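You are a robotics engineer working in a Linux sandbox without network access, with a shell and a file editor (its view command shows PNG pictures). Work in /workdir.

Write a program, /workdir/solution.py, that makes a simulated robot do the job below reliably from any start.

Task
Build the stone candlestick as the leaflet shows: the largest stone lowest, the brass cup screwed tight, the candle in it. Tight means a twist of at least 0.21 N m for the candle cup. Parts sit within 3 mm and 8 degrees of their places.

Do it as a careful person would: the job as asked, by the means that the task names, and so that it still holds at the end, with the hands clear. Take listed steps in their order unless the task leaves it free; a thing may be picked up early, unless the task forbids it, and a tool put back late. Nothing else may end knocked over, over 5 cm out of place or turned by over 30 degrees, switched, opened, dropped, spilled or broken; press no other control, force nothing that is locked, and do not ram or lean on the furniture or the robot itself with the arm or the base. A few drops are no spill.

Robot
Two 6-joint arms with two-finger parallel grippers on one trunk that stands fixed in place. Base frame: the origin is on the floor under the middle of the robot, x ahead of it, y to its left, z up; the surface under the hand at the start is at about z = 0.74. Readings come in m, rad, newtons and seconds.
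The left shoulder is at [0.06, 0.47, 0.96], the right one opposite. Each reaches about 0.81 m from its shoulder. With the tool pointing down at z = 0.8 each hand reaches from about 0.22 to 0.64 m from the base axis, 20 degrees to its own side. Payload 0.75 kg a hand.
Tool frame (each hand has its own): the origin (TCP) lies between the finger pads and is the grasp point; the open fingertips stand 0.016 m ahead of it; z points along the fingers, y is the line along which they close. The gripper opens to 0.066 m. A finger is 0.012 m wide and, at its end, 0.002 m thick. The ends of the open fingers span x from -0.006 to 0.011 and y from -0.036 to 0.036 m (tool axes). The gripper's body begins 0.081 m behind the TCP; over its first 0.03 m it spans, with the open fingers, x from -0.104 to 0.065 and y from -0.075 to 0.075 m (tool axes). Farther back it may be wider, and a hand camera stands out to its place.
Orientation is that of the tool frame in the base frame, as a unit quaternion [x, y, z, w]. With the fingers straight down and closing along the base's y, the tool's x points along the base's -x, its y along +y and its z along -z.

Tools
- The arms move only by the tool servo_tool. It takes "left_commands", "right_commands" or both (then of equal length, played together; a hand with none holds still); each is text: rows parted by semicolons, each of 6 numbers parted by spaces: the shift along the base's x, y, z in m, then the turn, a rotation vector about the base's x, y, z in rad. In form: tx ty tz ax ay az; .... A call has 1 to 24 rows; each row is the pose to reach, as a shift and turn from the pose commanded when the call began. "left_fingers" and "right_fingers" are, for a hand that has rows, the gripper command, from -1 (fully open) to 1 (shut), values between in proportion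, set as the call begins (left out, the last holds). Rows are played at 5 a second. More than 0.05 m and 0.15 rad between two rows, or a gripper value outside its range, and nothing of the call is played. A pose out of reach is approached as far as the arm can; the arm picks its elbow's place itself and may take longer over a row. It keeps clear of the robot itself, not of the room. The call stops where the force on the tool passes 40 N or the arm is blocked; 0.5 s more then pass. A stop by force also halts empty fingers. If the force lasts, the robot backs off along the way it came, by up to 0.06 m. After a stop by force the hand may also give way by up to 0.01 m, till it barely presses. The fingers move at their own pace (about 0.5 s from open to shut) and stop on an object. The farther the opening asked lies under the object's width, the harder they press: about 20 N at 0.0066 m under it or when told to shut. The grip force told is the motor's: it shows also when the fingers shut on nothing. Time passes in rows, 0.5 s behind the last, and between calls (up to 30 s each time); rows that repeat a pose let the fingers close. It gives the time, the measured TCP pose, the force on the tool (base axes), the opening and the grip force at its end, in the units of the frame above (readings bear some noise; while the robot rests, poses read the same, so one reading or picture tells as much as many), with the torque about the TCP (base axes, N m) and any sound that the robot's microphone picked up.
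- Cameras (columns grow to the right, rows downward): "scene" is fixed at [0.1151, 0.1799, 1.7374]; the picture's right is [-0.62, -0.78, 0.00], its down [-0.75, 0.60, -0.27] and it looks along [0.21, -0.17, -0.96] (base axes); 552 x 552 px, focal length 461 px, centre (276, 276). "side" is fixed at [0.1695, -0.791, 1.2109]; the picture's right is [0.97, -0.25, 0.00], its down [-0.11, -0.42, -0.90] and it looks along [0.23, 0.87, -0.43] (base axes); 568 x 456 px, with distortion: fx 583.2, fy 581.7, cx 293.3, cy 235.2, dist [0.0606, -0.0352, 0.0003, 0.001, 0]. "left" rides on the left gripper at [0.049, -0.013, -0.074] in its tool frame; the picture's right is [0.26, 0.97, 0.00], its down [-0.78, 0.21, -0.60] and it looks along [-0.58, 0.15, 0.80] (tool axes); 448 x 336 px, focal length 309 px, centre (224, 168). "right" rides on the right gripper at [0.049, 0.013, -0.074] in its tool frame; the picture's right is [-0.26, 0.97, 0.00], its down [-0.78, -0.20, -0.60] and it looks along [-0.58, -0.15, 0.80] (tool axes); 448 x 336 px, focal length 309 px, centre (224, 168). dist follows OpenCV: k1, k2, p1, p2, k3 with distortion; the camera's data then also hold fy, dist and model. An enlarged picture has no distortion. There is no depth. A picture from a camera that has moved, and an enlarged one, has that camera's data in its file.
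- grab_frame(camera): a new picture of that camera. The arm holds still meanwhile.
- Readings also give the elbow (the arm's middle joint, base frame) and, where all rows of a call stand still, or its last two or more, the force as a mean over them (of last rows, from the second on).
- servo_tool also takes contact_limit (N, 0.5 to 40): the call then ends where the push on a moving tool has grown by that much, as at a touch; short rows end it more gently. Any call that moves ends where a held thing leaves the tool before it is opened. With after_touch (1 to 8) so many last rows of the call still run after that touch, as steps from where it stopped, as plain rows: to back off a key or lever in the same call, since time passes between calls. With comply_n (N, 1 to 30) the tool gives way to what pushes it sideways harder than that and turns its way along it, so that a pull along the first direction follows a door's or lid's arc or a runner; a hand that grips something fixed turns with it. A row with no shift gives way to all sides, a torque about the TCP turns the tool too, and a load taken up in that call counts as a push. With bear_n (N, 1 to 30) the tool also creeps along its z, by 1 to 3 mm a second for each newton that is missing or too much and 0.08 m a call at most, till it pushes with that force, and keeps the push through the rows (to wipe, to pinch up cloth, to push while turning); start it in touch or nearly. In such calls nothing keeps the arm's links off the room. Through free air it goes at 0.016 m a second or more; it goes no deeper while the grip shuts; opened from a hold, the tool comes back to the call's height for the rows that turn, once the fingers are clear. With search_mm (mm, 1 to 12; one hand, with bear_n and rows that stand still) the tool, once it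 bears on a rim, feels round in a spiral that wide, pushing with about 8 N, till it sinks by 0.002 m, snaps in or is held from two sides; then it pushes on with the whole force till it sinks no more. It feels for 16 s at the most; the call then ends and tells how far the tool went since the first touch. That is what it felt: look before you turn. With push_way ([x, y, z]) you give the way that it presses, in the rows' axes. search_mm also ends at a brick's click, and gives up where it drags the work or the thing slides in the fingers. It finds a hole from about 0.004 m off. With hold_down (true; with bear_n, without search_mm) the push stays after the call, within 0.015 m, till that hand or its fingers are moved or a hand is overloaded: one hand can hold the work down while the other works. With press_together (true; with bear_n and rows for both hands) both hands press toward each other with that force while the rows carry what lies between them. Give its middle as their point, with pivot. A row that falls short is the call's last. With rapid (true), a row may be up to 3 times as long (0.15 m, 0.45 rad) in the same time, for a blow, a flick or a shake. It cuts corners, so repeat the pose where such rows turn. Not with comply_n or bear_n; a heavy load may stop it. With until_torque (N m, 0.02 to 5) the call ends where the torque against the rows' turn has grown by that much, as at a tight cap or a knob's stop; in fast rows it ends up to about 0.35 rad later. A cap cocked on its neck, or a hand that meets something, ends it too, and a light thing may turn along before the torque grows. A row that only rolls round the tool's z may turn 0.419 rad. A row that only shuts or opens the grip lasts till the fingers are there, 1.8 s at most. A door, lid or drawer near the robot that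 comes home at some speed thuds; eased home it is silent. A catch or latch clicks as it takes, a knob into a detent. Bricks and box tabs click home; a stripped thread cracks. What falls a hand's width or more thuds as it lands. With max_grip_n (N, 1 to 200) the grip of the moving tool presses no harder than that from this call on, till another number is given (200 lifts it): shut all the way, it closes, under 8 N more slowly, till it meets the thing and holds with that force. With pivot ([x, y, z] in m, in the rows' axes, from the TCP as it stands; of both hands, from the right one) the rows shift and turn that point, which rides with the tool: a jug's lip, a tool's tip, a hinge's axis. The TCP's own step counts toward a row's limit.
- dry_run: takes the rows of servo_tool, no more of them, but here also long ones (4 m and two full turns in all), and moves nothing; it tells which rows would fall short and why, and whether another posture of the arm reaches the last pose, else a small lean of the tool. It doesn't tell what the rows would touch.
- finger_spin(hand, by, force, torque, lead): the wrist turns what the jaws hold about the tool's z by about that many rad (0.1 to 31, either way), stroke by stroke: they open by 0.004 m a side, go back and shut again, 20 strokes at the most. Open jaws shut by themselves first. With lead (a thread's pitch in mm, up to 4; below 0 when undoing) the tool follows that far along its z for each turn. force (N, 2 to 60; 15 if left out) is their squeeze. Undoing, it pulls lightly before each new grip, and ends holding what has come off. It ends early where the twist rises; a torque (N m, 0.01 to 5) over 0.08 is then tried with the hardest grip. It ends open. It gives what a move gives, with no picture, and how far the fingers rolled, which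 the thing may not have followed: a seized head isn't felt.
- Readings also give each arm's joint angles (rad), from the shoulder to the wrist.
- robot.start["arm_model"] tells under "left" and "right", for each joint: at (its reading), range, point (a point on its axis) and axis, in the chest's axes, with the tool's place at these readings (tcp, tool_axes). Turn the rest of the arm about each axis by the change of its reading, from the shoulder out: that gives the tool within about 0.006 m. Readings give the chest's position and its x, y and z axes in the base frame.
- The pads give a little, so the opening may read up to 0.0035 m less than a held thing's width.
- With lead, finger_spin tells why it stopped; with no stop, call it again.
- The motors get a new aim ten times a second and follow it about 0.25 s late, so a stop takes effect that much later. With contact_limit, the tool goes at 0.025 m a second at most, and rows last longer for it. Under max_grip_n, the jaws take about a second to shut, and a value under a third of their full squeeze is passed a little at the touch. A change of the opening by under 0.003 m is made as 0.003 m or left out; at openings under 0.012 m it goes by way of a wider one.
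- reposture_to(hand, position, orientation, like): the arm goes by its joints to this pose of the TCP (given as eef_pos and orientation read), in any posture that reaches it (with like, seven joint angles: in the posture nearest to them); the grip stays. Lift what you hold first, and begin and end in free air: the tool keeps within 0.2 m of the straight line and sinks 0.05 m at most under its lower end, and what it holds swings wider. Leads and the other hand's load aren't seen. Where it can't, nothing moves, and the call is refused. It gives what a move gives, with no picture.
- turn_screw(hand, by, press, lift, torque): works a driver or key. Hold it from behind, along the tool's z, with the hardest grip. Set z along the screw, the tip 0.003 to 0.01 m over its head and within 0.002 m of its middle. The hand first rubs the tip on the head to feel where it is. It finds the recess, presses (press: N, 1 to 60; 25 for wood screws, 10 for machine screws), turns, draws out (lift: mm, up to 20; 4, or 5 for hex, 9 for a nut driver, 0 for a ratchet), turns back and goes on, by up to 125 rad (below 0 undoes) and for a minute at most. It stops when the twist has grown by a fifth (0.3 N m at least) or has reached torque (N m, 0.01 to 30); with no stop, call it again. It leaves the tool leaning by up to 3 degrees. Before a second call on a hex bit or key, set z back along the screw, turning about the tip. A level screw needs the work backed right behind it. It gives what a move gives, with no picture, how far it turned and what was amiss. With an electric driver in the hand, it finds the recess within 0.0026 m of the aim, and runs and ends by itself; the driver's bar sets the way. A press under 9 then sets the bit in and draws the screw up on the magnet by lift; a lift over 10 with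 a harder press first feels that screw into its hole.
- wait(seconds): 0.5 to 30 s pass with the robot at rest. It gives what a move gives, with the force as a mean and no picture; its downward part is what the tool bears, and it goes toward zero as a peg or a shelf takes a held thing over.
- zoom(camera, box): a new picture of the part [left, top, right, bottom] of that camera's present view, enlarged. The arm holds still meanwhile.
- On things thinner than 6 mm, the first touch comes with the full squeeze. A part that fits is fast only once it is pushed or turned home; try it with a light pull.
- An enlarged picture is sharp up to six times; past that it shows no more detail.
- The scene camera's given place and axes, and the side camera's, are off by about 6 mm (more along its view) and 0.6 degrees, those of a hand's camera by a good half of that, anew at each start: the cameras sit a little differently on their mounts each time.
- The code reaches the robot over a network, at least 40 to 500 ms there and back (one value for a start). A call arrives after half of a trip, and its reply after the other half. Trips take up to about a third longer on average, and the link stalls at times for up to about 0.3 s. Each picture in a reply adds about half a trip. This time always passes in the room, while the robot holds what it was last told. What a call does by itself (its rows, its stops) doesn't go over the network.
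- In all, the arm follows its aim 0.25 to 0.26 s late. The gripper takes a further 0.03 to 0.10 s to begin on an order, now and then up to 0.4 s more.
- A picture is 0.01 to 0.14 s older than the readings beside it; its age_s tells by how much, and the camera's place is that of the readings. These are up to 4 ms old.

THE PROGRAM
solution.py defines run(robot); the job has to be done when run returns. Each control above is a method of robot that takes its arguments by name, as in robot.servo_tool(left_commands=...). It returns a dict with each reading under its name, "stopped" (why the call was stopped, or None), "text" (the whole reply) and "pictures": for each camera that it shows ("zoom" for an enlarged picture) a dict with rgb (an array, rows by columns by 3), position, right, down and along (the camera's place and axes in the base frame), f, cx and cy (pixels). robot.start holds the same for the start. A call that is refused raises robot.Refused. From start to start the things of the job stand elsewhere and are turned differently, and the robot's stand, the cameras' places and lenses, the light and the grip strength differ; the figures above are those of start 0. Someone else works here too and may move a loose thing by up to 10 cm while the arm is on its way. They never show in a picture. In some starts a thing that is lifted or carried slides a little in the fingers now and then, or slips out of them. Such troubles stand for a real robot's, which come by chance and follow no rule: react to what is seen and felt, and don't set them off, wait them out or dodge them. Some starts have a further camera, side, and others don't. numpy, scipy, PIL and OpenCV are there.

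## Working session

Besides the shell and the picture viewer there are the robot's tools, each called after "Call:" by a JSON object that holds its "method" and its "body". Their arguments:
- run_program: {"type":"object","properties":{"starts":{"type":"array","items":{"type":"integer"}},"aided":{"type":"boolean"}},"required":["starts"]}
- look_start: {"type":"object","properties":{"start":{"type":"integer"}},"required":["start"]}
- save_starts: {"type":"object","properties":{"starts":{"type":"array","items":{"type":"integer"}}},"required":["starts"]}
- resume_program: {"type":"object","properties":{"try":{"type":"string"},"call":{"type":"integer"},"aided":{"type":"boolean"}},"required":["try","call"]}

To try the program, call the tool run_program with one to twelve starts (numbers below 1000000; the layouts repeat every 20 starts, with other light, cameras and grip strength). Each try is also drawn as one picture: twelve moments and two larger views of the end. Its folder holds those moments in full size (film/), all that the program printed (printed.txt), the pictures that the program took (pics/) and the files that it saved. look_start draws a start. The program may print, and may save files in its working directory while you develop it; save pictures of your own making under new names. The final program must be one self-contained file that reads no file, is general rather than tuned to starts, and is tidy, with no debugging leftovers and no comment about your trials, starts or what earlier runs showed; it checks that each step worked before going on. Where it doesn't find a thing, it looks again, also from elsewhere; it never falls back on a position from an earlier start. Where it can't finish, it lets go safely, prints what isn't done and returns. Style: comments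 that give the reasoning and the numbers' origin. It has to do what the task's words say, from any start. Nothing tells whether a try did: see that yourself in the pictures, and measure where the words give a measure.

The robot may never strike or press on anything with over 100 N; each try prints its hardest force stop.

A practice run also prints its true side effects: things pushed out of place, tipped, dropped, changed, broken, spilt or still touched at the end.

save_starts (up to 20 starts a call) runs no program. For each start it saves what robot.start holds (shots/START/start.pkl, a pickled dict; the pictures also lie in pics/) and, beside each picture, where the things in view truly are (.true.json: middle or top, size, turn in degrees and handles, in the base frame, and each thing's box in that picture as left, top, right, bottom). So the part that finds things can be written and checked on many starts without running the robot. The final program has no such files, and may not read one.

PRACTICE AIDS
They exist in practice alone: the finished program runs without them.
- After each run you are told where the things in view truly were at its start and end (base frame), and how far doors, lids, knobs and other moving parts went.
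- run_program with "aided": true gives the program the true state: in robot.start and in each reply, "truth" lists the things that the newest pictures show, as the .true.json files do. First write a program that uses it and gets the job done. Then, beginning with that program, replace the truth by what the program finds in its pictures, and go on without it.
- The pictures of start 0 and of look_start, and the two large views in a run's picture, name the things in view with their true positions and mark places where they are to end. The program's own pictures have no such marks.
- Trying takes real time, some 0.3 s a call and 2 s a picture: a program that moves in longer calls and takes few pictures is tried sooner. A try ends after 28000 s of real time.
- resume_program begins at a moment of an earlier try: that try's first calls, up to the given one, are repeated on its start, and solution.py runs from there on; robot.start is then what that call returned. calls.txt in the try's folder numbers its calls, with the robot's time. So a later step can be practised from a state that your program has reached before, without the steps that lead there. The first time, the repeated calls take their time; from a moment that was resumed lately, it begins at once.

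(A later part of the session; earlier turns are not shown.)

```bash
cd /workdir; cat src/g_job.py
```

```text
# ------------------------------------------------------------------------------------------------- the job
WOUND = 2.4         # how far the wrist rolls either way in a stroke; its stops are at 3
# Twists in N m.  The task asks for 0.21, and the wrist's own friction reads as up to 0.05 more.  The pads slip at
# 0.3 to 0.5, and from 0.4 on the plinth is apt to turn along.
SNUG, ENOUGH, TIGHT, FIRM = 0.12, 0.26, 0.31, 0.4
ATTEMPTS = 10       # for each part; the cup takes two at least, one to set it on and one to screw it down
# A picture that shows nothing of what is sought in it may also end in an error of arithmetic.
MISHAPS = Trouble, ValueError, IndexError, cv2.error


class Job:
    def __init__(self, robot):
        self.robot, self.scene = robot, Scene(robot)
        self.plinth, self.parts = self.scene.plinth, self.scene.parts
        self.cup, self.candle = self.parts[-2:]
        self.left, self.right = self.arms = [Arm(robot, side, self.scene) for side in ("left", "right")]
        self.left.other, self.right.other = self.right, self.left
        self.gauged = {}                # for each arm, where the plinth stood when it was gauged
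        self.tight = False

    # ---- the stack

    def seat(self, part):
        """The height of a part's foot when it is in place."""
        return TABLE + PLINTH_TOP + sum(lower.rise for lower in self.parts[:self.parts.index(part)])

    def entry(self, part):
        """The height of its foot when it first meets the rod, or the candle's when it meets the cup."""
        return self.seat(self.cup) + 2 * self.cup.half[2] if part is self.candle else TABLE + ROD_TOP

    def on_axis(self, part, foot, yaw=0.0):
        """A part's pose, upright on the rod's axis, with its foot at this height."""
        return frame([*self.plinth.pose[:2, 3], foot + part.half[2]], turn(z=yaw))

    def started(self, part):
        """Whether a part is on the rod, or the candle in the cup, though maybe not yet home."""
        return part.pose is not None and norm(part.pose[:2, 3] - self.plinth.pose[:2, 3]) < 0.005

    def seating(self, arm, part, grip):
        """The cost of putting a part on with this grip, and the best heading for it.  Where the hand has no room
        to follow it all the way, it may slide the last bit by itself; that costs the more, the longer it is."""
        tool, obstacles, gap = inverse(grip), self.scene.obstacles(part), opening(part, grip)
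        straight = arm.bearing(self.plinth.pose[:3, 3]) - heading(tool @ frame(axes=DOWN))
        for short, extra in ((0.002, 0), (0.008, 2), (0.025, 5)):
            feet = self.entry(part) + 0.02, min(self.seat(part) + short, self.entry(part) - 0.005)
            cost, yaw = least((0.5 * abs(yaw - straight) + effort(
                arm, [self.on_axis(part, foot, yaw) @ tool for foot in feet], gap, obstacles), yaw)
                for yaw in straight + np.array([0, -0.4, 0.4, -0.9, 0.9, np.pi]))
            if np.isfinite(cost):
                break
        return cost + extra, yaw

    # ---- watching

    def posts(self, arm):
        """Two places from where an idle arm sees the rod, from the front and from its own side; the nearer one
        first.  At 0.38 m and more its hand stays clear of the other one's over the rod."""
        def trouble(pose):      # behind x = 0.08 the hand comes near the trunk
            barred = any(norm(place - pose[:3, 3]) < 0.06 for place in arm.barred)
            return effort(arm, [pose], WIDE_OPEN, obstacles, 0.02) + 15 * max(0.08 - pose[0, 3], 0) + 9 * barred

        aim, obstacles, posts = self.plinth.pose[:3, 3] + UP * 0.1, self.scene.obstacles(), []
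        for facing in (0.6, 1.85):
            poses = [(abs(pitch - 0.45) + 2 * abs(off) + 0.42 - distance,
                      aimed(arm, aim, distance, turn(z=-arm.outward * (facing + off)) @ turn(y=-pitch) @ DOWN))
                     for pitch in (0.45, 0.3) for off in (0, -0.2, 0.2, -0.45, 0.45) for distance in (0.42, 0.38)]
            posts.append(least((cost + trouble(pose), pose) for cost, pose in poses))
        posts = [pose for cost, pose in posts if np.isfinite(cost)]
        if not posts:
            raise Trouble(f"the {arm.side} hand has no place to watch the rod from")
        return sorted(posts, key=lambda pose: norm(pose[:3, 3] - arm.pose[:3, 3]))

    def stand_by(self, arm, busy):
        """Has an arm wait at a post, or further off if the other one has to reach past that to its work."""
        reach, posts = np.linspace(busy, arm.other.shoulder, 9), self.posts(arm) if arm in self.gauged else []
        posts = [post for post in posts if norm(reach[:, :2] - post[:2, 3]).min() > 0.25]
        if posts:
            arm.stand(posts[0])
        else:
            arm.park()

    def watch(self, watcher):
        """A view of the whole candlestick.  The plinth in it sets the view right, and shows if it was nudged."""
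        plinth, worker = self.plinth, watcher.other
        top = ROD_TOP + 0.05 + 0.08 * self.cup.built
        view = watcher.look(carry(plinth.pose, np.vstack([plinth.shape.corners, 0.05 * ring(4) + UP * top])))
        if norm(worker.pose[:2, 3] - plinth.pose[:2, 3]) < 0.1:
            worker.hide_in(view)
        covers = [carry(worker.pose @ worker.grip if part is worker.held else part.pose, part.skin)
                  for part in self.parts if part is worker.held or self.started(part)]
        fit = Fit(plinth.shape, plinth.pose, [view.without(*covers)], [0.003] * 3 + [0.004, 0.004, 0.05], 0.006)
        trace('  watch', round(fit.match, 2), st(plinth.pose, fit.pose))  # dev
        if fit.match < 0.5:
            keep('plinth', view, fit=fit.pose)  # dev
            raise Trouble("the plinth is not where it was")
        # Up to 3 mm, what a gauged arm sees amiss may be its own error.
        slip = (fit.pose[:3, 3] - plinth.pose[:3, 3]) * [1, 1, 0]
        self.scene.move_plinth(frame(plinth.pose[:3, 3] + slip * (norm(slip) > 0.003), turn(z=heading(fit.pose))))
        view.pose = plinth.pose @ inverse(fit.pose) @ view.pose
        return view

    def close_up(self, watcher):
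        """An enlarged view of the other hand's load over the rod's tip or the cup, and set right by that."""
        worker, whole = watcher.other, self.watch(watcher)
        shape, pose = Rod(max(self.plinth.shape.built, ROD_TOP - 0.04), 0.001), self.plinth.pose
        if worker.held is self.candle:
            shape, pose = self.cup.shape, self.on_axis(self.cup, self.seat(self.cup))
        load, mouth = carry(worker.pose @ worker.grip, worker.held.skin), np.r_[pose[:2, 3], self.entry(worker.held)]
        view = watcher.look(np.vstack([load, mouth - UP * 0.03]))
        view.pose = whole.pose
        worker.hide_in(view)
        fit = Fit(shape, pose, [view.without(load)], [0.001, 0.001] + [0.0001] * 4, 0.0015)
        across = unit(np.cross(UP, mouth - view.eye))
        trace('  tip', round(fit.match, 2), mm((fit.pose - pose)[:3, 3] @ across))  # dev
        if fit.match > 0.4:
            view.pose = shifted(view.pose, across * ((pose - fit.pose)[:3, 3] @ across))
        return view

    def sight(self, arm):
        """By how much a held part's foot is not where its own hand's camera and the arm's reading have it.  The
        other hand's camera measures that from two sides, with the rod in the same pictures."""
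        part, views, foot = arm.held, [], -UP * arm.held.half[2]
        for post in self.posts(arm.other):
            arm.other.stand(post)
            views.append(self.close_up(arm.other))
            keep('side', views[-1], part=part.name, fit=arm.pose @ arm.grip)  # dev
            views[-1].pose = inverse(arm.pose) @ views[-1].pose
        in_hand(arm)
        fit = Fit(part.shape, arm.grip, views, [0.0015] * 3 + [0.008] * 3, 0.004, PLAY / 2)
        error = carry(arm.pose @ fit.pose, foot) - carry(arm.pose @ arm.grip, foot)
        trace('  sight', np.round(fit.matches, 2), 'error', mm(error), st(arm.grip, fit.pose), 'foot', mm(carry(arm.pose @ fit.pose, foot) - self.plinth.pose[:3, 3] - UP * (self.entry(part) - TABLE)), 'lean', np.degrees(lean(arm.pose @ fit.pose)).round(1))  # dev
        if fit.match < 0.65 and isinstance(part.shape, Stone):      # held as it is thought to be, one has about 0.9
            raise Trouble(f"the {part.name} does not sit in the fingers as it seems to")
        return error * (fit.match > 0.5)

    def seen_on_rod(self, part, watcher):
        """The pose in which a part is seen on the rod's axis, or None."""
        view, best = self.watch(watcher), None
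        wood, seat = wood_tone(view), self.seat(part)
        yaws = [heading(part.pose)] if self.started(part) else []
        yaws += list(np.arange(8) * np.pi / 4) if isinstance(part.shape, Stone) else [0.0]
        tilt = 0.02 if isinstance(part.shape, Stone) else 0.006
        for foot, yaw in itertools.product(np.arange(seat, self.entry(part), 0.004), yaws):
            fit = part.rate(Fit(part.shape, self.on_axis(part, foot, yaw), [view],
                                [0.0004, 0.0004, 0.002, tilt, tilt, 0.2], 0.003, PLAY / 2), view, wood)
            if best is None or fit.match + fit.merit > best.match + best.merit:
                best = fit
            if best.merit > 0.7:
                break
        trace('  on rod', part.name, round(best.match, 2), round(best.merit, 2), st(self.on_axis(part, seat, yaws[0]), best.pose))  # dev
        keep('placed', view, part=part.name, fit=best.pose)  # dev
        return best.pose if best.match + best.merit > 0.82 else None

    def on_rod(self, part, watcher, posts):
        """Whether a part is seen on the rod from all of these posts.  If it is as low and as level as the task
        wants, with a third of the allowance to spare, it counts as built."""
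        for post in posts:
            watcher.stand(post)
            pose = self.seen_on_rod(part, watcher)
            if pose is None:
                return False
        part.pose, proud = pose, pose[2, 3] - part.half[2] - self.seat(part)
        part.built = proud < 0.002 and lean(pose) < 0.095 and (self.tight or part is not self.cup)
        if part.built:
            self.plinth.shape.built = min(self.seat(part) + part.rise - TABLE, ROD_TOP)
        return True

    # ---- fetching

    def best_hold(self, part, onward=True):
        """The cost, arm and grip for taking a part; with onward, one that also puts it on is much preferred."""
        obstacles, seatings, best = self.scene.obstacles(part), {}, None
        for (cost, slant, grip), arm in itertools.product(holds(part), self.arms):
            if best and cost > best[0]:
                break
            tool, gap = part.pose @ inverse(grip), opening(part, grip)
            if arm.strain(tool) >= 1 or lean(tool @ frame(axes=DOWN)) > 1:
                continue
            # Beside a board's edge the fingertips may have to stay higher, but they must reach the part's waist.
            lift = UP * above_ground(arm, tool, gap)
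            if abs(lift @ tool[:3, 0]) > 0.005:
                continue
            tool = shifted(tool, lift)
            grip = inverse(tool) @ part.pose
            cost += np.interp(bite(part, grip), (0, 0.002, 0.007), (4, 1, 0))
            cost += effort(arm, [shifted(tool, UP * height) for height in (0, 0.02, 0.04)], gap, obstacles)
            if np.isfinite(cost) and bite(part, grip) > -0.001:
                if onward and (arm, slant) not in seatings:
                    seatings[arm, slant] = min(self.seating(arm, part, grip)[0], 10)
                twist = abs(wrap(heading(tool @ frame(axes=DOWN)) - arm.bearing(tool[:3, 3])))
                best = least(filter(None, [best, (cost + 0.1 * twist + seatings.get((arm, slant), 0), arm, grip)]))
        return best

    def pick(self, part, onward=True):
        """Takes a part from where it lies and returns the arm that holds it."""
        hold = self.best_hold(part, onward)
        arm = hold[1] if hold else min(self.arms, key=lambda each: norm(each.shoulder - part.pose[:3, 3]))
        helpless = []
        for _ in range(6):
            if arm not in self.gauged:
                self.gauge(arm)
            self.stand_by(arm.other, part.pose[:3, 3])
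            examine(arm, part)
            if lean(part.pose) > 2.2:
                raise Trouble(f"the {part.name} lies upside down")
            hold = self.best_hold(part, onward)
            if hold is None:
                if not self.rake(arm, part):
                    helpless.append(arm)
                    arm = arm.other
                if arm in helpless:
                    break
            elif hold[1] is not arm:
                arm = hold[1]
            else:
                trace(' take', part.name, arm.side, 'cost', round(hold[0], 2), 'slant', np.degrees(lean(inverse(hold[2]) @ frame(axes=DOWN))).round())  # dev
                grasp(arm, part, hold[2])
                # Pegs and the candle's ring hold a part for the first 20 mm, so those go slowly and straight up.
                arm.rise(0.03, 0.004)
                in_hand(arm)
                return arm
        raise Trouble(f"no hand can take the {part.name} where it lies")

    def raking(self, arm, part, shift):
        """The best way to shift a part with the fingertips behind it: a cost, their gap, and the first and last
        pose.  Side by side they lead it best.  Where there is no room for that they are shut, and can then push
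        sideways, with the hand leaning away from the rod."""
        obstacles, skin, way = self.scene.obstacles(part), carry(part.pose, part.skin), unit(shift)
        edge, best = part.pose[:3, 3] + way * ((skin - part.pose[:3, 3]) @ way).min(), (np.inf,)
        hands = [(0, np.arctan2(*facing * way[1::-1]), 0, 1.1 * part.half[1]) for facing in (1, -1)]
        hands += sorted((2 + abs(off) + 2 * abs(roll), arm.bearing(edge) + off, roll, 0.004)
                        for off in (0, -0.5, 0.5, -1.1, 1.1) for roll in (0, -0.4, 0.4))
        for (cost, yaw, roll, gap), pitch, behind in itertools.product(hands, (0, 0.3, 0.6, -0.3), (0.011, 0.02, 0.03)):
            tips = np.linspace(edge - behind * way, edge + shift, 9)
            tips[:, 2] = self.scene.floor(tips).max() + 0.005
            cost += 20 * behind
            if cost < best[0] and tips[0, 2] < part.pose[2, 3] + 0.005:
                axes = turn(z=yaw) @ turn(y=-pitch) @ turn(x=roll) @ DOWN
                start, middle, end = (frame(place - axes @ Fingers.tip.mean(0), axes) for place in tips[::4])
                cost += effort(arm, [start, shifted(start, UP * 0.03)], gap, np.vstack([obstacles, skin]))
                if cost < best[0]:
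                    best = least([best, (cost + effort(arm, [middle, end], gap, obstacles), gap, start, end)])
        return best

    def rake(self, arm, part):
        """Pushes a part that no hand can take to where that is easier, and tells whether there was a way to.  It
        may be pushed over the plinth's top, off it, and along its sides, but not against it."""
< truncated lines 250-359 >
....02
            poses = [shifted(tool, by) for by in (back, 0, shift, shift + back)]
            cost = effort(arm, [*poses[1:3], shifted(tool, shift / 2)], 0.03, obstacles) + pitch + abs(off)
            if min(arm.room(pose, WIDE_OPEN, obstacles) for pose in poses[::3]) > 0.005:
                choices.append((cost, arm, poses))
        return least(choices) or [np.inf]

    def good_spot(self):
        """Where the plinth should be drawn to, the strip that it sweeps on its way there, and the stones in that;
        None if it had best stay.

        The cup is spun with the tool upright, which an arm can do to 0.56 m from its shoulder; the other parts
        go on with the hand slanted, to 0.66 m.  The right arm is preferred for the cup, which lies on its side.
        Nearer to the trunk than 0.35 m, the rod is hard to watch and close to the table's edge.
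        """
        def stretch(spinner, other):
            return (np.maximum(spinner - 0.535, 0) / 0.02) ** 2 + (np.maximum(other - 0.6, 0) / 0.05) ** 2

        plinth, scene, here = self.plinth, self.scene, self.plinth.pose[:2, 3]
        left, right = (norm(GRID - arm.shoulder[:2]) for arm in self.arms)
        costs = np.minimum(stretch(right, left), stretch(left, right) + 1)
        costs += (np.maximum(0.35 - GRID[..., 0], 0) / 0.02) ** 2
        loose = [part for part in self.parts if not part.built and part.pose is not None]
        prints, walls = [scene.footprint(part) for part in loose], grown(scene.boards | ~scene.ground, 0.006)
        corners = carry(plinth.pose, plinth.shape.corners * 1.06)
        walls &= ~grown(cells_within(corners), 0.008)
        # A move has to be worth its trouble, the more so with stones on the rod.
        worth, choices = costs[cell_of(here)] - (4 if self.parts[0].built else 1), []
        for spot in GRID[::5, ::5][((costs < min(worth, 8)) & (norm(GRID - here) > 0.02))[::5, ::5]]:
            shift = np.r_[spot - here, 0]
            moved = corners + shift
            strip = cells_within(np.vstack([corners + 0.02 * unit(shift), moved]))      # it leaves what lies behind
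            if not (strip & walls).any():
                strip = grown(strip, 0.008) | grown(cells_within(moved), 0.025)
                blocking = [part for part, cells in zip(loose, prints) if (cells & strip).any()]
                cost = costs[cell_of(spot)] + 3 * norm(spot - here) + 0.7 * len(blocking)
                if cost < worth and all(isinstance(part.shape, Stone) for part in blocking):
                    choices.append((cost, spot, strip, blocking))
        return next((choice[1:] for choice in sorted(choices, key=lambda choice: choice[0])
                     if np.isfinite(self.towing(choice[1], *choice[3])[0])), None)

    def slide(self, spot):
        """Draws the plinth along the table to a spot."""
        plinth, (_, arm, (before, start, end, after)) = self.plinth, self.towing(spot)
        trace('slide', arm.side, round(_, 2), mm(plinth.pose[:2, 3]), mm(spot))  # dev
        if arm not in self.gauged:
            self.gauge(arm)
            return
        arm.other.park()
        arm.travel(before, gap=WIDE_OPEN)
        view = arm.look()
        fit = Fit(plinth.shape, plinth.pose, [view], plinth.doubt(0.003, 0.003), 0.005)
        trace(' rod', round(fit.match, 2), st(plinth.pose, fit.pose))  # dev
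        keep('rod', view, fit=fit.pose)  # dev
        if fit.match < 0.4:
            raise Trouble("the plinth is not where it was")
        arm.steer(start, 0.002, stride=0.008)
        arm.fingers(0.0)
        trace(' gap', mm(arm.gap))  # dev
        held = 0.003 < arm.gap < 0.012
        if held:
            arm.steer(end, 0.005, 2, stride=0.005)
        arm.fingers(WIDE_OPEN)
        arm.steer(shifted(arm.pose, (after - end)[:3, 3]), 0.008)
        self.scene.move_plinth(shifted(plinth.pose, (end - start)[:3, 3] * held))
        self.look_round()

    def prepare(self):
        """Has the plinth within reach of both arms, and both gauged on it where it now stands."""
        # With more than two stones on, the rod can only be held so high up that the plinth would tip.
        for _ in range(0 if self.parts[2].built else 10):
            move = self.good_spot()
            if move is None:
                break
            spot, strip, blocking = move
            trace('spot', mm(spot), [part.name for part in blocking])  # dev
            if blocking:
                self.put_down(self.pick(blocking[0], onward=False), strip)
            else:
                self.slide(spot)
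        for arm in self.arms:
            if arm not in self.gauged or (norm(self.gauged[arm][:3, 3] - self.plinth.pose[:3, 3]) > 0.03
                                          and not self.parts[0].built):
                self.gauge(arm)

    def look_round(self):
        """Parks the arms and finds everything anew."""
        for arm in self.arms:
            arm.park()
        look = self.scene.tiles()
        if not self.scene.find_plinth(look):
            self.hunt(self.plinth)
        self.scene.survey(look, self.left.held or self.right.held)
        trace('survey', mm(self.plinth.pose[:2, 3]) if self.plinth.pose is not None else '', 'missing', [part.name for part in [self.plinth] + self.parts if part.pose is None])  # dev

    # ---- building

    def start_on(self, arm, aside):
        """One try at getting the held part onto the rod's tip, or the candle into the cup's mouth."""
        part, entry, foot = arm.held, self.entry(arm.held), -UP * arm.held.half[2]
        cost, yaw = self.seating(arm, part, arm.grip)
        if not np.isfinite(cost):
            raise Trouble(f"the {part.name} has turned too far in the fingers")

        def tool(height):
            return self.on_axis(part, entry + height, yaw) @ inverse(arm.grip)

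        def off():
            return carry(in_hand(arm), foot) + error - [*self.plinth.pose[:2, 3], entry]

        if norm(step_between(arm.pose, tool(0))[[0, 1, 5]] * [1, 1, 0.1]) > 0.02:
            arm.travel(tool(0.035), 0.008)
            in_hand(arm)
        arm.land(tool(0.016), carry(arm.grip, foot), 0.003, 2)
        error = self.sight(arm)
        # The chamfers of the rod and the hole forgive 1.3 mm; the look after landing shows if the part has slid.
        for _ in range(3):
            arm.land(shifted(tool(0.005), aside - error), carry(arm.grip, foot), 0.0006, 8)
            here = off()
            if norm((here - aside)[:2]) < 0.0009:
                break
        trace('  over', mm(here))  # dev
        # Going 7 mm too far is a push of 5 N if the hole is missed; more would wrench the part round.
        arm.sink(here[2] + 0.007, 0.001)
        here = off()
        trace('  started', mm(here), 'hand', mm(arm.pose[2, 3]))  # dev
        if here[2] < -0.002 and norm(here[:2]) < 0.006:
            return True
        trace('  missed')  # dev
        keep('side', self.watch(arm.other), part=part.name, fit=arm.pose @ arm.grip)  # dev
        arm.rise(0.02, 0.006)
        return False

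    def lower(self, arm):
        """Leads a part down to its place, or as near as the hand has room."""
        part, obstacles = arm.held, self.scene.obstacles(arm.held)

        def way():
            depths = np.arange((arm.pose @ arm.grip)[2, 3] - part.half[2] - self.seat(part), 0, -0.002)
            return next((depth for depth in depths if arm.room(
                shifted(arm.pose, -UP * depth), opening(part, arm.grip), obstacles) > 0.001), 0.0)

        arm.sink(way() + 0.002, 0.004)
        # If it binds on the way, the arm is left pressing.  It is wiggled for as long as that helps.
        left = np.inf
        for _ in range(4):
            in_hand(arm)
            before, left = left, way()
            trace('  lower', mm(left), 'of', mm((arm.pose @ arm.grip)[2, 3] - part.half[2] - self.seat(part)))  # dev
            if left < 0.003 or left > before - 0.002:
                return
            arm.wiggle(0.002)

    def stroke(self, arm):
        """Turns the held cup on by one roll of the wrist, and tells what twist that has reached."""
        # The axis has to be the commanded one, so that no other joint is asked to move.
        roll = np.r_[0, 0, 0, arm.relax()[:3, 2]]
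        for _ in range(2):
            reply = arm.servo(np.outer(np.linspace(0, WOUND - 0.1, 18)[1:], roll), until_torque=SNUG)
            trace('   roll', np.round(arm.chain.angles(arm.reading)[5], 2), 'at', mm(arm.pose[:3, 3] - self.plinth.pose[:3, 3]), 'lean', np.degrees(lean(arm.pose @ frame(axes=DOWN))).round(1), 'T', round(-arm.reading[:3, 2] @ reply[arm.side + '_ft_torque'], 2), 'gap', mm(arm.gap))  # dev
            if reply["stopped"]:
                break
        else:
            return 0.0
        # That stop overshoots and then draws back, which loosens the cup again.  So the rest goes in short steps,
        # for as long as the twist rises.  A reading is unsure by 0.03, so the two highest are averaged.
        twists = [0.0]
        while max(twists) < FIRM and len(twists) - np.argmax(twists) < 12 and arm.chain.angles(arm.reading)[5] < 2.9:
            reply = arm.servo(np.outer((0.012, 0.025), roll))
            twists.append(-arm.reading[:3, 2] @ reply[arm.side + "_ft_torque"])
        trace('  twists', np.round(twists, 2))  # dev
        return np.mean(sorted(twists)[-2:])

    def screw(self):
        """Turns the cup down until it is tight.  It is taken afresh for each stroke, within 1 mm of the wrist's
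        axis: turned off centre, it would rock the plinth and make it walk."""
        cup, twists = self.cup, []
        for _ in range(12):
            tools = [(arm, frame(cup.pose[:3, 3] + UP * (cup.hold + PAD[2]),
                                 turn(z=arm.bearing(cup.pose[:3, 3]) + WOUND) @ DOWN)) for arm in self.arms]
            arm, tool = min(tools, key=lambda each: each[0].strain(each[1]))
            if arm.strain(tool) >= 1:
                raise Trouble("no hand reaches the cup to turn it")
            arm.other.stand(self.posts(arm.other)[0])
            grasp(arm, cup, inverse(tool) @ cup.pose, 0.001)
            try:
                twists.append(self.stroke(arm))
            finally:
                release(arm)
            cup.pose = frame(cup.pose[:3, 3])
            # A weak grip slips early; then a twist with less to spare will do if it is met three times.
            self.tight = max(twists) > TIGHT or sum(twist > ENOUGH for twist in twists) >= 3
            if self.tight:
                break
        return arm

    def put_on(self, part):
        """Takes a part to its place, lets go, and looks whether it is there."""
        if not self.started(part):
            self.prepare()
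            arm = self.fetch(part)
            arm.other.stand(self.posts(arm.other)[0])
            if not any(self.start_on(arm, aside) for aside in np.vstack([np.zeros((2, 3)), 0.001 * ring(4)])):
                raise Trouble(f"the {part.name} does not go on")
        elif part is self.cup:
            arm = self.screw()
        else:
            hold = self.best_hold(part)
            if hold is None:
                raise Trouble(f"no hand can take the {part.name} where it has stuck")
            _, arm, grip = hold
            arm.other.stand(self.posts(arm.other)[0])
            grasp(arm, part, grip)
        try:
            if part is not self.cup:
                self.lower(arm)
        finally:
            release(arm, self.entry(part))
        if not self.on_rod(part, arm.other, [arm.other.pose]):
            raise Trouble(f"the {part.name} is not on the rod")

    def hunt(self, part):
        """Looks for a thing with the hands' cameras, over the whole table, beginning in its middle."""
        for y, x in itertools.product((-0.14, 0.14, -0.42, 0.42), (0.33, 0.53)):
            arm = self.left if y > 0 else self.right
            arm.other.park()
            for pose in viewpoints(arm, np.array([x, y, TABLE]), 1, (0.36, 0.44), 0.5, TABLE + 0.25, heading):
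                arm.stand(pose)
                look = Look([arm.look()])
                keep('hunt', look.views[0])  # dev
                if part is self.plinth and self.scene.find_plinth(look, loose=True):
                    return
                fit = part is not self.plinth and part.find(look, WORK_AREA)
                if fit:
                    part.place(fit.pose)
                    return
        raise Trouble(f"the {part.name} is not to be found")

    def recover(self, part):
        """After a trouble: the hands free and out of the way, and everything found anew."""
        for arm in self.arms:
            if not arm.held and arm.gap < 0.015:        # they may have shut on the rod
                arm.fingers(0.03)
        self.look_round()
        for arm in self.arms:
            if arm.held:
                self.put_down(arm)
                return
        # A part that has fallen behind the rod may seem to be on it from one side, but not from two.
        if part.handled and self.right in self.gauged:
            self.on_rod(part, self.right, self.posts(self.right))

    def build(self):
        """Puts the parts on in turn.  Whatever goes wrong, the hands are cleared and the part is begun anew."""
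        unsure = True
        unsure = self.plinth.pose is None  # dev
        for part in self.parts:
            if part.built: continue  # dev
            trace('==', part.name)  # dev
            for _ in range(ATTEMPTS):
                try:
                    if unsure:
                        self.recover(part)
                    unsure = False
                    checkpoint(self)  # dev
                    if part.pose is None:
                        self.hunt(part)
                    if not part.built:
                        self.put_on(part)
                except MISHAPS as mishap:
                    print(f"At the {part.name}: {mishap}.")
                    trace('TROUBLE', mishap, '' if isinstance(mishap, Trouble) else traceback.format_exc())  # dev
                    unsure = True
                if part.built:
                    break
            else:
                return

    def withdraw(self):
        """Leaves nothing in the hands, and takes them away."""
        for arm in self.arms:
            with contextlib.suppress(*MISHAPS):
                if arm.held:
                    self.put_down(arm)
            with contextlib.suppress(*MISHAPS):
                arm.park()
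                if arm.held:        # no good place was found, so it is set down beside the work
                    arm.sink(carry(arm.pose @ arm.grip, arm.held.skin)[:, 2].min() - TABLE - 0.005, 0.005)
                    release(arm)


def run(robot):
    job = Job(robot)
    job.build()
    job.withdraw()
    undone = [part.name for part in job.parts if not part.built]
    print(f"Not done: {', '.join(undone)}." if undone else "The candlestick is built.")
```

```bash
cd /workdir; sed -n 247,362p src/g_job.py
```

```text
    def rake(self, arm, part):
        """Pushes a part that no hand can take to where that is easier, and tells whether there was a way to.  It
        may be pushed over the plinth's top, off it, and along its sides, but not against it."""
        def sunk(by):       # how much of the part would be in the plinth's block; the boards are lower than 10 mm
            return np.mean(scene.floor(skin + by) > skin[:, 2] + 0.01)

        scene, lying, skin, choices = self.scene, part.pose, carry(part.pose, part.skin), []
        taken = grown(scene.taken(part, self.plinth) | ~scene.ground, 0.003) & ~grown(scene.footprint(part), 0.006)
        brink = disc_mean(~scene.ground, 0.08)
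        # The longer stroke takes a stone right off the plinth, or past its corner.
        for length, way in itertools.product((0.045, 0.08), ring(16) @ self.plinth.pose[:3, :3].T):
            shift = length * way
            place = lying[:3, 3] + shift
            before, after = (norm(point[:2] - arm.shoulder[:2]) for point in (lying[:3, 3], place))
            if ((cells_within(np.vstack([skin, skin + shift])) & taken).any() or after > max(before, 0.62)
                    or max(sunk(share * shift) for share in (0.3, 0.6, 1)) > sunk(0) + 0.02):
                continue
            cost, *stroke = self.raking(arm, part, shift)
            if np.isfinite(cost):
                # It had best end on level ground, in easy reach and away from the table's edge, and not have to
                # climb a board's edge.
                floors = scene.floor(GRID[cells_within(skin + shift)])
                part.pose = part.resting(place, np.median(floors))
                cost += (300 * floors.std() + 100 * max(floors.max() - skin[:, 2].min(), 0) + scene.random.random() / 3
                         + 10 * (abs(after - 0.45) + brink[cell_of(place)] + length)
                         + min((self.best_hold(part, onward=False) or [6])[0], 6))
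                choices.append((cost, *stroke, part.pose))
                part.pose = lying
        if choices:
            cost, gap, start, end, goal = least(choices)
            trace(' rake', part.name, arm.side, round(cost, 1), mm((goal - lying)[:3, 3]), 'gap', mm(gap))  # dev
            arm.travel(shifted(start, UP * 0.04), 0.004, gap)
            arm.land(shifted(start, UP * 0.025), PAD, 0.002, 4)
            arm.settle(start[2, 3])
            arm.steer(end, 0.006, 2, stride=0.004)
            arm.steer(shifted(arm.pose, UP * 0.04 + 0.1 * (start - end)[:3, 3]), 0.01)
            part.pose, part.handled = goal, True
        return bool(choices)

    def gauge(self, arm):
        self.gauged.pop(arm, None)
        arm.other.park()
        gauge(arm)
        self.gauged[arm] = self.plinth.pose

    def resting_place(self, arm, keep_clear):
        """A pose for the held part on free, level ground, from where it can be taken to the rod."""
        part, scene = arm.held, self.scene
        taken = scene.taken(part) | keep_clear
        level = ~grown(scene.boards, 0.7 * part.half[0] + 0.006) | ~grown(~scene.boards, 0.7 * part.half[0] + 0.006)
        free = level & ~grown(taken, part.half[0] + 0.015) & ~grown(~scene.ground, part.half[0] + 0.03)
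        # The best place is near, neither cramped nor at full stretch, and leaves the hand room on every side.
        costs = (norm(GRID - arm.pose[:2, 3]) + 3 * np.abs(norm(GRID - arm.shoulder[:2]) - 0.48)
                 + 3 * disc_mean(taken | ~scene.ground, 0.1) + np.where(free & (GRID[..., 0] > 0.28), 0, np.inf))
        obstacles, gap, choices = scene.obstacles(part), opening(part, arm.grip), []
        while np.isfinite(costs.min()) and (len(choices) < 4 or least(choices)[0] > 10 and len(choices) < 60):
            spot = GRID[np.unravel_index(costs.argmin(), costs.shape)]
            cost, costs[norm(GRID - spot) < 0.05] = costs.min(), np.inf
            straight = arm.bearing(np.r_[spot, 0]) - heading(inverse(arm.grip) @ frame(axes=DOWN))
            for off in (0, -0.8, 0.8, -1.57, 1.57, np.pi):
                part.pose = frame([*spot, scene.floor(spot) + part.half[2]], turn(z=straight + off))
                tool = part.pose @ inverse(arm.grip)
                lift = above_ground(arm, tool, gap)
                here = effort(arm, [shifted(tool, UP * (lift + height)) for height in (0.001, 0.03)], gap, obstacles)
                if np.isfinite(here):
                    choices.append((cost + here + 0.2 * abs(off) + 100 * lift + (self.best_hold(part) or [20])[0],
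                                    part.pose))
                    if not isinstance(part.shape, Stone):
                        break
        part.pose = None
        if not choices:
            raise Trouble(f"there is no room to put the {part.name} down")
        trace(' put down', part.name, mm(least(choices)[1][:3, 3]), 'cost', round(least(choices)[0], 1), len(choices))  # dev
        return least(choices)[1]

    def put_down(self, arm, keep_clear=False):
        part, rest, short = arm.held, self.resting_place(arm, keep_clear), 0.0
        self.stand_by(arm.other, rest[:3, 3])
        arm.travel(shifted(rest @ inverse(arm.grip), UP * 0.035), 0.008)
        try:
            in_hand(arm)
        except Trouble:
            if not arm.held:
                raise
            short = 0.008       # it is not known how far the part hangs out of the fingers
        tool = rest @ inverse(arm.grip)
        tool = shifted(tool, UP * (above_ground(arm, tool, opening(part, arm.grip)) + short))
        arm.land(shifted(tool, UP * 0.008), PAD, 0.003, 3)
        # 1.5 mm too far: the soft joints make that a touch of 1 N.
        arm.sink(arm.pose[2, 3] - tool[2, 3] + 0.0015, 0.002)
        release(arm)
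        part.pose[2, 3] = rest[2, 3]

    def fetch(self, part):
        """Gets a part into a hand in such a way that it can be put on, by way of another place if need be."""
        for _ in range(3):
            arm = self.pick(part)
            if np.isfinite(self.seating(arm, part, arm.grip)[0]):
                return arm
            self.put_down(arm)
        raise Trouble(f"no hand can bring the {part.name} to the rod")

    # ---- the plinth

    def towing(self, spot, *cleared):
        """The cheapest way to draw the plinth to a spot by its rod: a cost, the arm, and the tool's four poses.
        The rod is held low so that the plinth does not tip, with the hand slanted so that the palm misses it."""
        plinth, obstacles, choices = self.plinth, self.scene.obstacles(self.plinth, *cleared), []
        place = plinth.pose[:3, 3] + UP * max(0.065, plinth.shape.built + 0.022)
        shift = np.r_[spot - place[:2], 0]
        for arm, pitch, off in itertools.product(self.arms, (0.6, 0.7, 0.8), (0, -0.4, 0.4, -0.8, 0.8)):
            tool = frame(place, turn(z=arm.bearing(place) + off) @ turn(y=-pitch) @ DOWN)
            back = -0.06 * unit(tool[:3, 2] * [1, 1, 0]) + UP * 0.02
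            poses = [shifted(tool, by) for by in (back, 0, shift, shift + back)]
            cost = effort(arm, [*poses[1:3], shifted(tool, shift / 2)], 0.03, obstacles) + pitch + abs(off)
            if min(arm.room(pose, WIDE_OPEN, obstacles) for pose in poses[::3]) > 0.005:
```

```bash
cd /workdir; cat src/c_vision.py src/c_vision2_kit.py
```

```text
# ------------------------------------------------------------------------------------------------- pictures

def camera_pose(picture):
    axes = np.array([picture["right"], picture["down"], picture["along"]], float).T
    return frame(picture["position"], Rotation.from_matrix(axes).as_matrix())


def sample(image, pixels):
    """The image's values at these places; a pixel's middle lies at +0.5."""
    flat = (pixels.reshape(len(pixels), -1, 2) - 0.5).astype(np.float32)
    values = cv2.remap(image, flat[..., 0], flat[..., 1], cv2.INTER_LINEAR, borderMode=cv2.BORDER_REPLICATE)
    return values.reshape(pixels.shape[:-1] + image.shape[2:])


class View:
    """A picture with its camera's pose, and a mask of the pixels that nothing is known to hide."""

    def __init__(self, picture, pose):
        self.rgb = np.asarray(picture["rgb"])[..., :3]
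        self.image = cv2.GaussianBlur(self.rgb.astype(np.float32), (0, 0), 0.8)
        self.pose, self.focal, self.centre = pose, picture["f"], np.array([picture["cx"], picture["cy"]])
        self.open = np.ones(self.rgb.shape[:2], np.float32)
        self.open[:3] = self.open[-3:] = self.open[:, :3] = self.open[:, -3:] = 0

    @property
    def eye(self):
        return self.pose[:3, 3]

    def pixels(self, points):
        local = carry(inverse(self.pose), points)
        return self.centre + self.focal * local[..., :2] / np.maximum(local[..., 2:], 0.005)

    def hide(self, points, margin=3):
        """Masks the convex hull of these points."""
        hull = cv2.convexHull(np.clip(self.pixels(points), -9000, 9000).astype(np.int32))
        cv2.fillConvexPoly(self.open, hull, 0)
        cv2.polylines(self.open, [hull], True, 0, 2 * margin)

    def without(self, *bodies):
        """A copy of the view with these sets of points hidden."""
        view = copy.copy(self)
        view.open = self.open.copy()
        for points in bodies:
            view.hide(points)
        return view

    def sites(self, points, normals):
        """Where edge points fall, which way their edges face there, and the pixels to a metre that way."""
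        pixels = self.pixels(points)
        facing = (self.pixels(points + 1e-5 * normals) - pixels) / 1e-5
        return pixels, unit(facing), norm(facing)

    def edges(self, pixels, facing, kinds, reach):
        """The likeliest edge within reach (pixels) of each site: how far out it lies and its contrast."""
        offsets = np.arange(-reach - 1.5, reach + 1.6, 0.5)
        line = pixels[:, None] + facing[:, None] * offsets[:, None]
        sideways = facing[:, None, ::-1] * [1, -1]
        profile = sum(sample(self.image, line + k * sideways) for k in (-1.5, 0, 1.5)) / 3
        slope, offsets = profile[:, 2:] - profile[:, :-2], offsets[1:-1]
        strength = np.where(kinds[:, None] == RIM, norm(slope) / 3 ** 0.5, slope.mean(-1) * kinds[:, None])
        # Contrast is taken against the local brightness, so that dark and bright pictures count alike.
        contrast = strength / (profile[:, 1:-1].mean(-1) + 30) * sample(self.open, line[:, 1:-1])
        peak = (strength[:, 1:-1] >= strength[:, :-2]) & (strength[:, 1:-1] >= strength[:, 2:])
        rank = np.sqrt(np.maximum(contrast[:, 1:-1], 0)) * peak * np.exp(-0.5 * (offsets[1:-1] / reach) ** 2)
        rows, best = np.arange(len(pixels)), rank.argmax(1) + 1
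        before, at, after = strength[rows, best - 1], strength[rows, best], strength[rows, best + 1]
        fine = np.clip(0.25 * (before - after) / np.minimum(before - 2 * at + after, -1e-6), -0.25, 0.25)
        return offsets[best] + fine, contrast[rows, best] * (rank.max(1) > 0)


class Fit:
    """A shape laid on the edges in one or more views.

    doubt gives the standard deviations of the guess along and about the three axes, and capture how far off its
    outline may lie.  With play, each view may see the shape shifted by about so much, and swollen by half of it.
    pose is the result, spread its covariance, and match the share of the outline in sight that lies on an edge
    (matches has it for each view).
    """

    def __init__(self, shape, guess, views, doubt, capture=0.004, play=1e-6):
        self.pose, slack = guess, np.zeros((len(views), 4))
        prior = np.diag(1 / np.square(np.r_[doubt, np.tile([play, play, play, play / 2], len(views))]))
        # The search narrows to 2 px, or to 0.4 mm in a close view, where the shapes are the coarser of the two.
        pixel = np.array([norm(view.eye - guess[:3, 3]) / view.focal for view in views])
        last = np.maximum(2 * pixel, 0.0004)
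        rounds = 4 + int(2 * np.log2(max(capture / last.min(), 1)))
        for reaches in [*np.geomspace(np.maximum(capture, last), last, rounds), last]:
            shared, own, misses, contrast = zip(*(self.measure(shape, *each) for each in zip(views, reaches, slack)))
            owner = np.repeat(np.arange(len(views)), [len(each) for each in misses])
            slopes = np.c_[np.vstack(shared), block_diag(*own)]
            misses, contrast = np.hstack(misses), np.hstack(contrast)
            # Edges under a contrast of 1 % are grain; from 4 % on they are as good as they get.
            weights = np.clip((contrast - 0.01) / 0.03, 0, 1) / (last[owner] / 5) ** 2
            back, step = np.r_[step_between(self.pose, guess), -slack.ravel()], np.zeros(len(prior))
            for share in (2, 3, 4, 4):
                robust = weights / (1 + ((misses - slopes @ step) * share / reaches[owner]) ** 2)
                information = slopes.T @ (slopes * robust[:, None]) + prior
                step = np.linalg.solve(information, slopes.T @ (robust * misses) + prior @ back)
            self.pose, slack = nudged(self.pose, step[:6]), slack + step[6:].reshape(-1, 4)
        self.spread, self.seen = np.linalg.inv(information)[:6, :6], len(misses)
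        close = np.exp(-0.5 * ((misses - slopes @ step) / (0.4 * last[owner])) ** 2)
        close *= np.clip((contrast - 0.005) / 0.01, 0, 1)
        self.match = close.sum() / max(self.seen, 30)
        self.matches = [close[owner == index].sum() / max((owner == index).sum(), 20) for index in range(len(views))]

    def measure(self, shape, view, reach, slack):
        """For the outline's points in sight: how they move with the pose and with the slack, how far out the
        nearest edge lies, and its contrast."""
        points, normals, kinds = shape.outline(carry(inverse(self.pose), view.eye))
        arms, normals = points @ self.pose[:3, :3].T, normals @ self.pose[:3, :3].T
        pixels, facing, scales = view.sites(arms + self.pose[:3, 3] + slack[:3] + slack[3] * normals, normals)
        offsets, contrast = view.edges(pixels, facing, kinds, round(min(reach * np.median(scales), 60)))
        seen = sample(view.open, pixels) > 0.99
        return (np.c_[normals, np.cross(arms, normals)][seen], np.c_[normals, np.ones(len(normals))][seen],
                (offsets / scales)[seen], contrast[seen])


# ------------------------------------------------------------------------------------------------- finding things
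# Colours are compared as tones: the logarithms of brightness, red over green and green over blue, each taken
# against the table's wood in the same picture.  That takes out the light and the camera's cast.
TONES = np.array([(1 / 3, 1, 0), (1 / 3, -1, 1), (1 / 3, 0, -1)])
USUAL_WOOD = np.array([5.3, 0.09, 0.18])        # in a well exposed picture without a cast
BOARD_TONE, BOARD_HEIGHT = np.array([-0.10, -0.37, -0.31]), 0.008
CELL = 0.002
GRID = np.stack(np.meshgrid(np.arange(0.18, 0.76, CELL), np.arange(-0.66, 0.66, CELL), indexing="ij"), -1)


def tones(rgb):
    return np.log(rgb + 8.0) @ TONES


def misfit(rgb, wanted):
    """By how much the tones of some colours differ from a wanted one.  Overexposure cuts a channel off at 255.
    It is then taken to exceed the wanted colour as much as the others do, up to the 0.5 that light can make.
    Where all three are cut off, the colour may be any brighter one."""
    off, cut = (tones(rgb) - wanted) @ np.linalg.inv(TONES), rgb > 250
    level = np.clip(off.max(-1, keepdims=True), np.where(cut.all(-1, keepdims=True), 0, -np.inf), 0.5)
    return np.where(cut, np.maximum(off, level), off) @ TONES


def likeness(rgb, wanted, spread):
    return np.exp(-0.5 * np.square(misfit(rgb, wanted) / spread).sum(-1))


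def cell_of(points):
    index = np.round((np.asarray(points)[..., :2] - GRID[0, 0]) / CELL).astype(int)
    return tuple(np.moveaxis(np.clip(index, 0, np.array(GRID.shape[:2]) - 1), -1, 0))


def disc_mean(values, radius):
    size = 2 * round(radius / CELL) + 1
    disc = cv2.getStructuringElement(cv2.MORPH_ELLIPSE, (size, size)).astype(np.float32)
    return cv2.filter2D(values.astype(np.float32), -1, disc / disc.sum())


def ring_mean(values, inner, outer):
    return (disc_mean(values, outer) * outer ** 2 - disc_mean(values, inner) * inner ** 2) / (outer ** 2 - inner ** 2)


def grown(mask, radius):
    return disc_mean(mask, radius) > 1e-3


def cells_within(points):
    """The cells of GRID inside the convex hull of these points, seen from above."""
    mask = np.zeros(GRID.shape[:2], np.uint8)
    corners = np.round((np.asarray(points)[:, 1::-1] - GRID[0, 0, ::-1]) / CELL).astype(np.int32)
    return cv2.fillConvexPoly(mask, cv2.convexHull(corners), 1) > 0


def wood_tone(view):
    """The table's tone in a view.  Between its front edge and the leaflet nearly all is wood or blue board."""
    places = GRID[cell_of([0.27, 0])[0]:cell_of([0.58, 0])[0]:2, ::2]
    pixels = view.pixels(np.dstack([places, np.full(places.shape[:2], TABLE)]))
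    ground = sample(view.image, pixels)[sample(view.open, pixels) > 0.99]
    if len(ground) < 50:
        ground = view.image[::8, ::8].reshape(-1, 3)
    tone = tones(ground)
    off = misfit(ground, USUAL_WOOD + np.outer(tone[:, 1] + tone[:, 2] < -0.1, BOARD_TONE))
    return USUAL_WOOD + np.median(off[tone[:, 0] > np.percentile(tone[:, 0], 80) - 0.4], axis=0)


class Look:
    """Views taken at one time, which can be laid flat on GRID at any height."""

    def __init__(self, views):
        self.views, self.woods, self.layers = views, [wood_tone(view) for view in views], {}

    def flat(self, height):
        """Each cell's colour, the table's tone to compare it with, and the number of the view that gave it or -1."""
        if height not in self.layers:
            points, nearest = np.dstack([GRID, np.full(GRID.shape[:2], height)]), np.full(GRID.shape[:2], np.inf)
            colour, source = np.zeros(points.shape), np.full(GRID.shape[:2], -1)
            for index, view in enumerate(self.views):
                pixels = view.pixels(points)
                off_middle = norm(pixels - np.array(view.rgb.shape[1::-1]) / 2)
                better = (sample(view.open, pixels) > 0.99) & (off_middle < nearest)
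                colour[better] = sample(view.image, pixels)[better]
                source[better], nearest[better] = index, off_middle[better]
            self.layers[height] = colour, np.array(self.woods)[source], source
        return self.layers[height]


class Part:
    """One thing of the kit.  rest is the height of its origin above the table as it is laid out, hold the height
    above its origin where the fingers meet it, dip how far below its foot their tips may reach, and rise how far
    above its foot the next part's foot comes to sit."""

    def __init__(self, name, shape, tone, spread, rest, hold=0.0, dip=-0.001, rise=None):
        self.name, self.shape, self.tone, self.spread, self.rest = name, shape, tone, spread, rest
        self.skin, self.half = shape.skin(), shape.half
        self.hold, self.dip, self.rise = hold, dip, rise or 2 * shape.half[2]
        self.pose, self.built = None, False
        self.handled = False            # once it has been picked up, it may lie any way round

    def place(self, pose):
        """Notes where it lies.  The collar and the stones are as good upside down, a stone as its mirror image.
        A turned part has no heading of its own, so its y axis is taken level."""
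        if pose[2, 2] < 0 and (isinstance(self.shape, Stone) or self.name == "collar"):
            pose, self.skin = pose @ frame(axes=turn(x=np.pi)), self.skin * [1, -1, -1]
            if isinstance(self.shape, Stone):
                self.shape.waves = self.shape.waves.conj()
        if isinstance(self.shape, Turned):
            pose = frame(pose[:3, 3], turn(z=np.arctan2(pose[1, 2], pose[0, 2])) @ turn(y=lean(pose)))
        self.pose = pose

    def resting(self, place, floor):
        """Its pose when it has come to rest at a place, on a floor of that height."""
        axes = turn(z=heading(self.pose)) if lean(self.pose) < 0.5 else self.pose[:3, :3]
        return frame([*place[:2], floor - (self.skin @ axes[2]).min()], axes)

    def stances(self, fallen):
        """The ways it may be turned, as it is laid out or after a fall."""
        if isinstance(self.shape, Plinth):
            return [turn(z=a) for a in np.arange(4) * np.pi / 8]
        if isinstance(self.shape, Stone):
            return [turn(z=a) @ turn(x=np.pi * fallen) for a in np.arange(8) * np.pi / 4]
        if not fallen:
            return [np.eye(3)]
        lying = [turn(z=a) @ turn(y=np.pi / 2) for a in np.arange(16) * np.pi / 8]
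        return [turn(x=np.pi)] + (lying if self.half[2] > self.half[0] / 4 else [])

    def doubt(self, across, height):
        """Standard deviations for a Fit.  As laid out, only a stone is apt to lie askew, on a board's edge."""
        tilt = 0.08 if self.handled or isinstance(self.shape, Stone) else 0.003
        return [across, across, height, tilt, tilt, 0.3]

    def candidates(self, colour, wood, source, allowed):
        """The cells where the map looks most like this part: its colour inside, another one around it."""
        like = likeness(colour, wood + self.tone, self.spread)
        # The stack may cover the plinth's middle.
        body = ring_mean(like, *self.half[1] * np.array((0.75, 1) if isinstance(self.shape, Plinth) else (0, 0.85)))
        outer = 1.1 * self.half[0] + 0.004
        around = ring_mean(np.maximum(like, 0.5 * (source < 0)), outer, outer + 0.01)
        score = np.maximum(body - around, 0)
        if isinstance(self.shape, Stone):       # the dark hole gives away even the stone of the table's colour
            shade = np.minimum((tones(colour) - wood)[..., 0], 0.5)
            score += body * np.clip(disc_mean(shade, 0.01) - disc_mean(shade, 0.002), 0, 1)
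        score = score * (allowed & (source >= 0))
        for _ in range(5):
            cell = np.unravel_index(score.argmax(), score.shape)
            if score[cell] < 0.08:
                return
            yield cell
            score[norm(GRID - GRID[cell]) < 1.3 * self.half[1]] = 0

    def rate(self, fit, view, wood):
        """Gives a Fit its merit: the outline's match, lessened where little of the outline is in sight, where
        the inside lacks this part's colour, and where that colour goes on outside."""
        points = carry(fit.pose, self.shape.outline(carry(inverse(fit.pose), view.eye))[0])
        hull = cv2.convexHull(np.clip(view.pixels(points), -9000, 9000).astype(np.int32))
        inside, band = np.zeros((2,) + view.open.shape, np.uint8)
        cv2.fillConvexPoly(inside, hull, 1)
        cv2.polylines(band, [hull], True, 1, min(int(0.016 * view.focal / norm(view.eye - fit.pose[:3, 3])) + 1, 99))
        within, beyond = (likeness(view.image[(mask > 0) & (view.open > 0)], wood + self.tone, self.spread)
                          for mask in (inside, band > inside))
        within, beyond = within.sum() / max(len(within), 1), beyond.sum() / max(len(beyond), 1)
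        table = np.minimum(np.exp(wood @ np.linalg.inv(TONES)) - 8, 255)
        beyond = max(beyond - likeness(table, wood + self.tone, self.spread), 0)
        fit.merit = fit.match * min(2 * fit.seen / len(points), 1) * min(within / 0.3, 1) * (1 - beyond)
        return fit

    def search(self, look, allowed, fallen=False, loose=False):
        """The best Fit of this part in the allowed cells, or None if nothing there passes for it.  fallen also
        tries it lying or upside down; loose is for a camera whose pose is not yet gauged."""
        doubt = self.doubt(0.01, 0.004)
        if loose or fallen:
            doubt = [0.02] * 3 + [0.06, 0.06, 0.3]
        level = TABLE + (0.02 if fallen or self.rest < 0.04 else self.rest)
        colour, woods, source = look.flat(level)
        best = None
        for cell in self.candidates(colour, woods, source, allowed):
            view, wood = look.views[source[cell]], woods[cell]
            sight = np.r_[GRID[cell], level] - view.eye
            for axes in self.stances(False) + (self.stances(True) if fallen else []):
                height = TABLE + (np.abs(axes[2]) @ self.half + BOARD_HEIGHT / 2 if fallen else self.rest)
                spot = view.eye + sight * (max(height, TABLE + 0.02) - view.eye[2]) / sight[2]
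                fit = Fit(self.shape, frame([*spot[:2], height], axes), [view], doubt, 0.006 + 0.08 * self.half[0])
                if best is None or fit.match > best.merit:
                    best = max(filter(None, (best, self.rate(fit, view, wood))), key=lambda each: each.merit)
            if best.merit > 0.7:
                break
        return best if best and best.merit > 0.5 else None

    def find(self, look, allowed, beside=True):
        """Searches for it as it was laid out, beside the plinth; failing that, lying anyhow."""
        return not self.handled and self.search(look, allowed & beside) or self.search(look, allowed, fallen=True)


def kit():
    """The plinth, and the parts in the leaflet's order.  Shapes and tones were measured from pictures of them."""
    def stone(name, tone, spread, half, waves):
        return Part(name, Stone(half, waves), tone, spread, half[2] / 1000 + BOARD_HEIGHT / 2)

    brass = (-0.6, 0.15, 0.75), (0.9, 0.35, 0.3)
    return Part("plinth", Plinth(), (-0.65, -0.10, -0.19), (0.17, 0.06, 0.06), 0.0), [
        stone("grey stone", (-0.27, -0.1, -0.19), (0.15, 0.05, 0.06), (44.1, 28.1, 12),
              (1002, 0, 21, -15, -2, 4, 26, 24, -3, -2, -5, 1, 1, -2)),
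        stone("white stone", (0.14, -0.06, -0.11), (0.12, 0.05, 0.05), (38.5, 26.6, 11),
              (996, 0, -24, -14, 2, -3, 18, -18, 5, 0, -11, 9, -3, 1)),
        stone("red stone", (-0.68, 0.47, 0), (0.25, 0.15, 0.08), (33.7, 23.5, 10.5),
              (1001, 0, 26, 9, -4, 0, 2, -38, -1, 0, 3, 0, 3, 1)),
        stone("tan stone", (-0.11, 0.01, 0.03), (0.15, 0.05, 0.06), (28.7, 21.5, 9.5),
              (1000, 0, 18, 31, -2, 4, 14, 31, 1, -1, -2, 3, 2, -2)),
        stone("black stone", (-1, -0.08, -0.17), (0.25, 0.08, 0.08), (23.6, 19, 9),
              (1000, 0, -13, -22, -3, 2, 7, 36, -2, 0, -6, 3, 3, -1)),
        Part("collar", Turned([(4.35, -5), (13.9, -5), (13.9, 5), (4.35, 5)]),
             (-0.7, 0.2, 0.04), (0.28, 0.1, 0.08), 0.021, dip=0.002),
        Part("drip dish", Turned([(4.35, -4.5), (25.3, -4.5), (27, 4.5), (25.3, 4.5), (24.2, -2.4), (4.35, -2.4)]),
             *brass, 0.0205, hold=0.0035, dip=0.004, rise=0.0021),
        Part("cup", Turned([(0, -17), (8.8, -17), (8.8, -4.2), (14.1, -4.2), (14.2, 17), (10.75, 17), (10.75, -3),
                            (0, -3)]), *brass, 0.025, hold=0.007, rise=0.014),
        Part("candle", Turned([(0, -50), (9.35, -50), (10.4, -45.4), (10.4, 32), (3.8, 42.2), (0.7, 44.4), (0.7, 50),
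                               (0, 50)], plain=True), (-0.9, 0.95, -0.24), (0.35, 0.25, 0.12), 0.058, hold=-0.002)]
```

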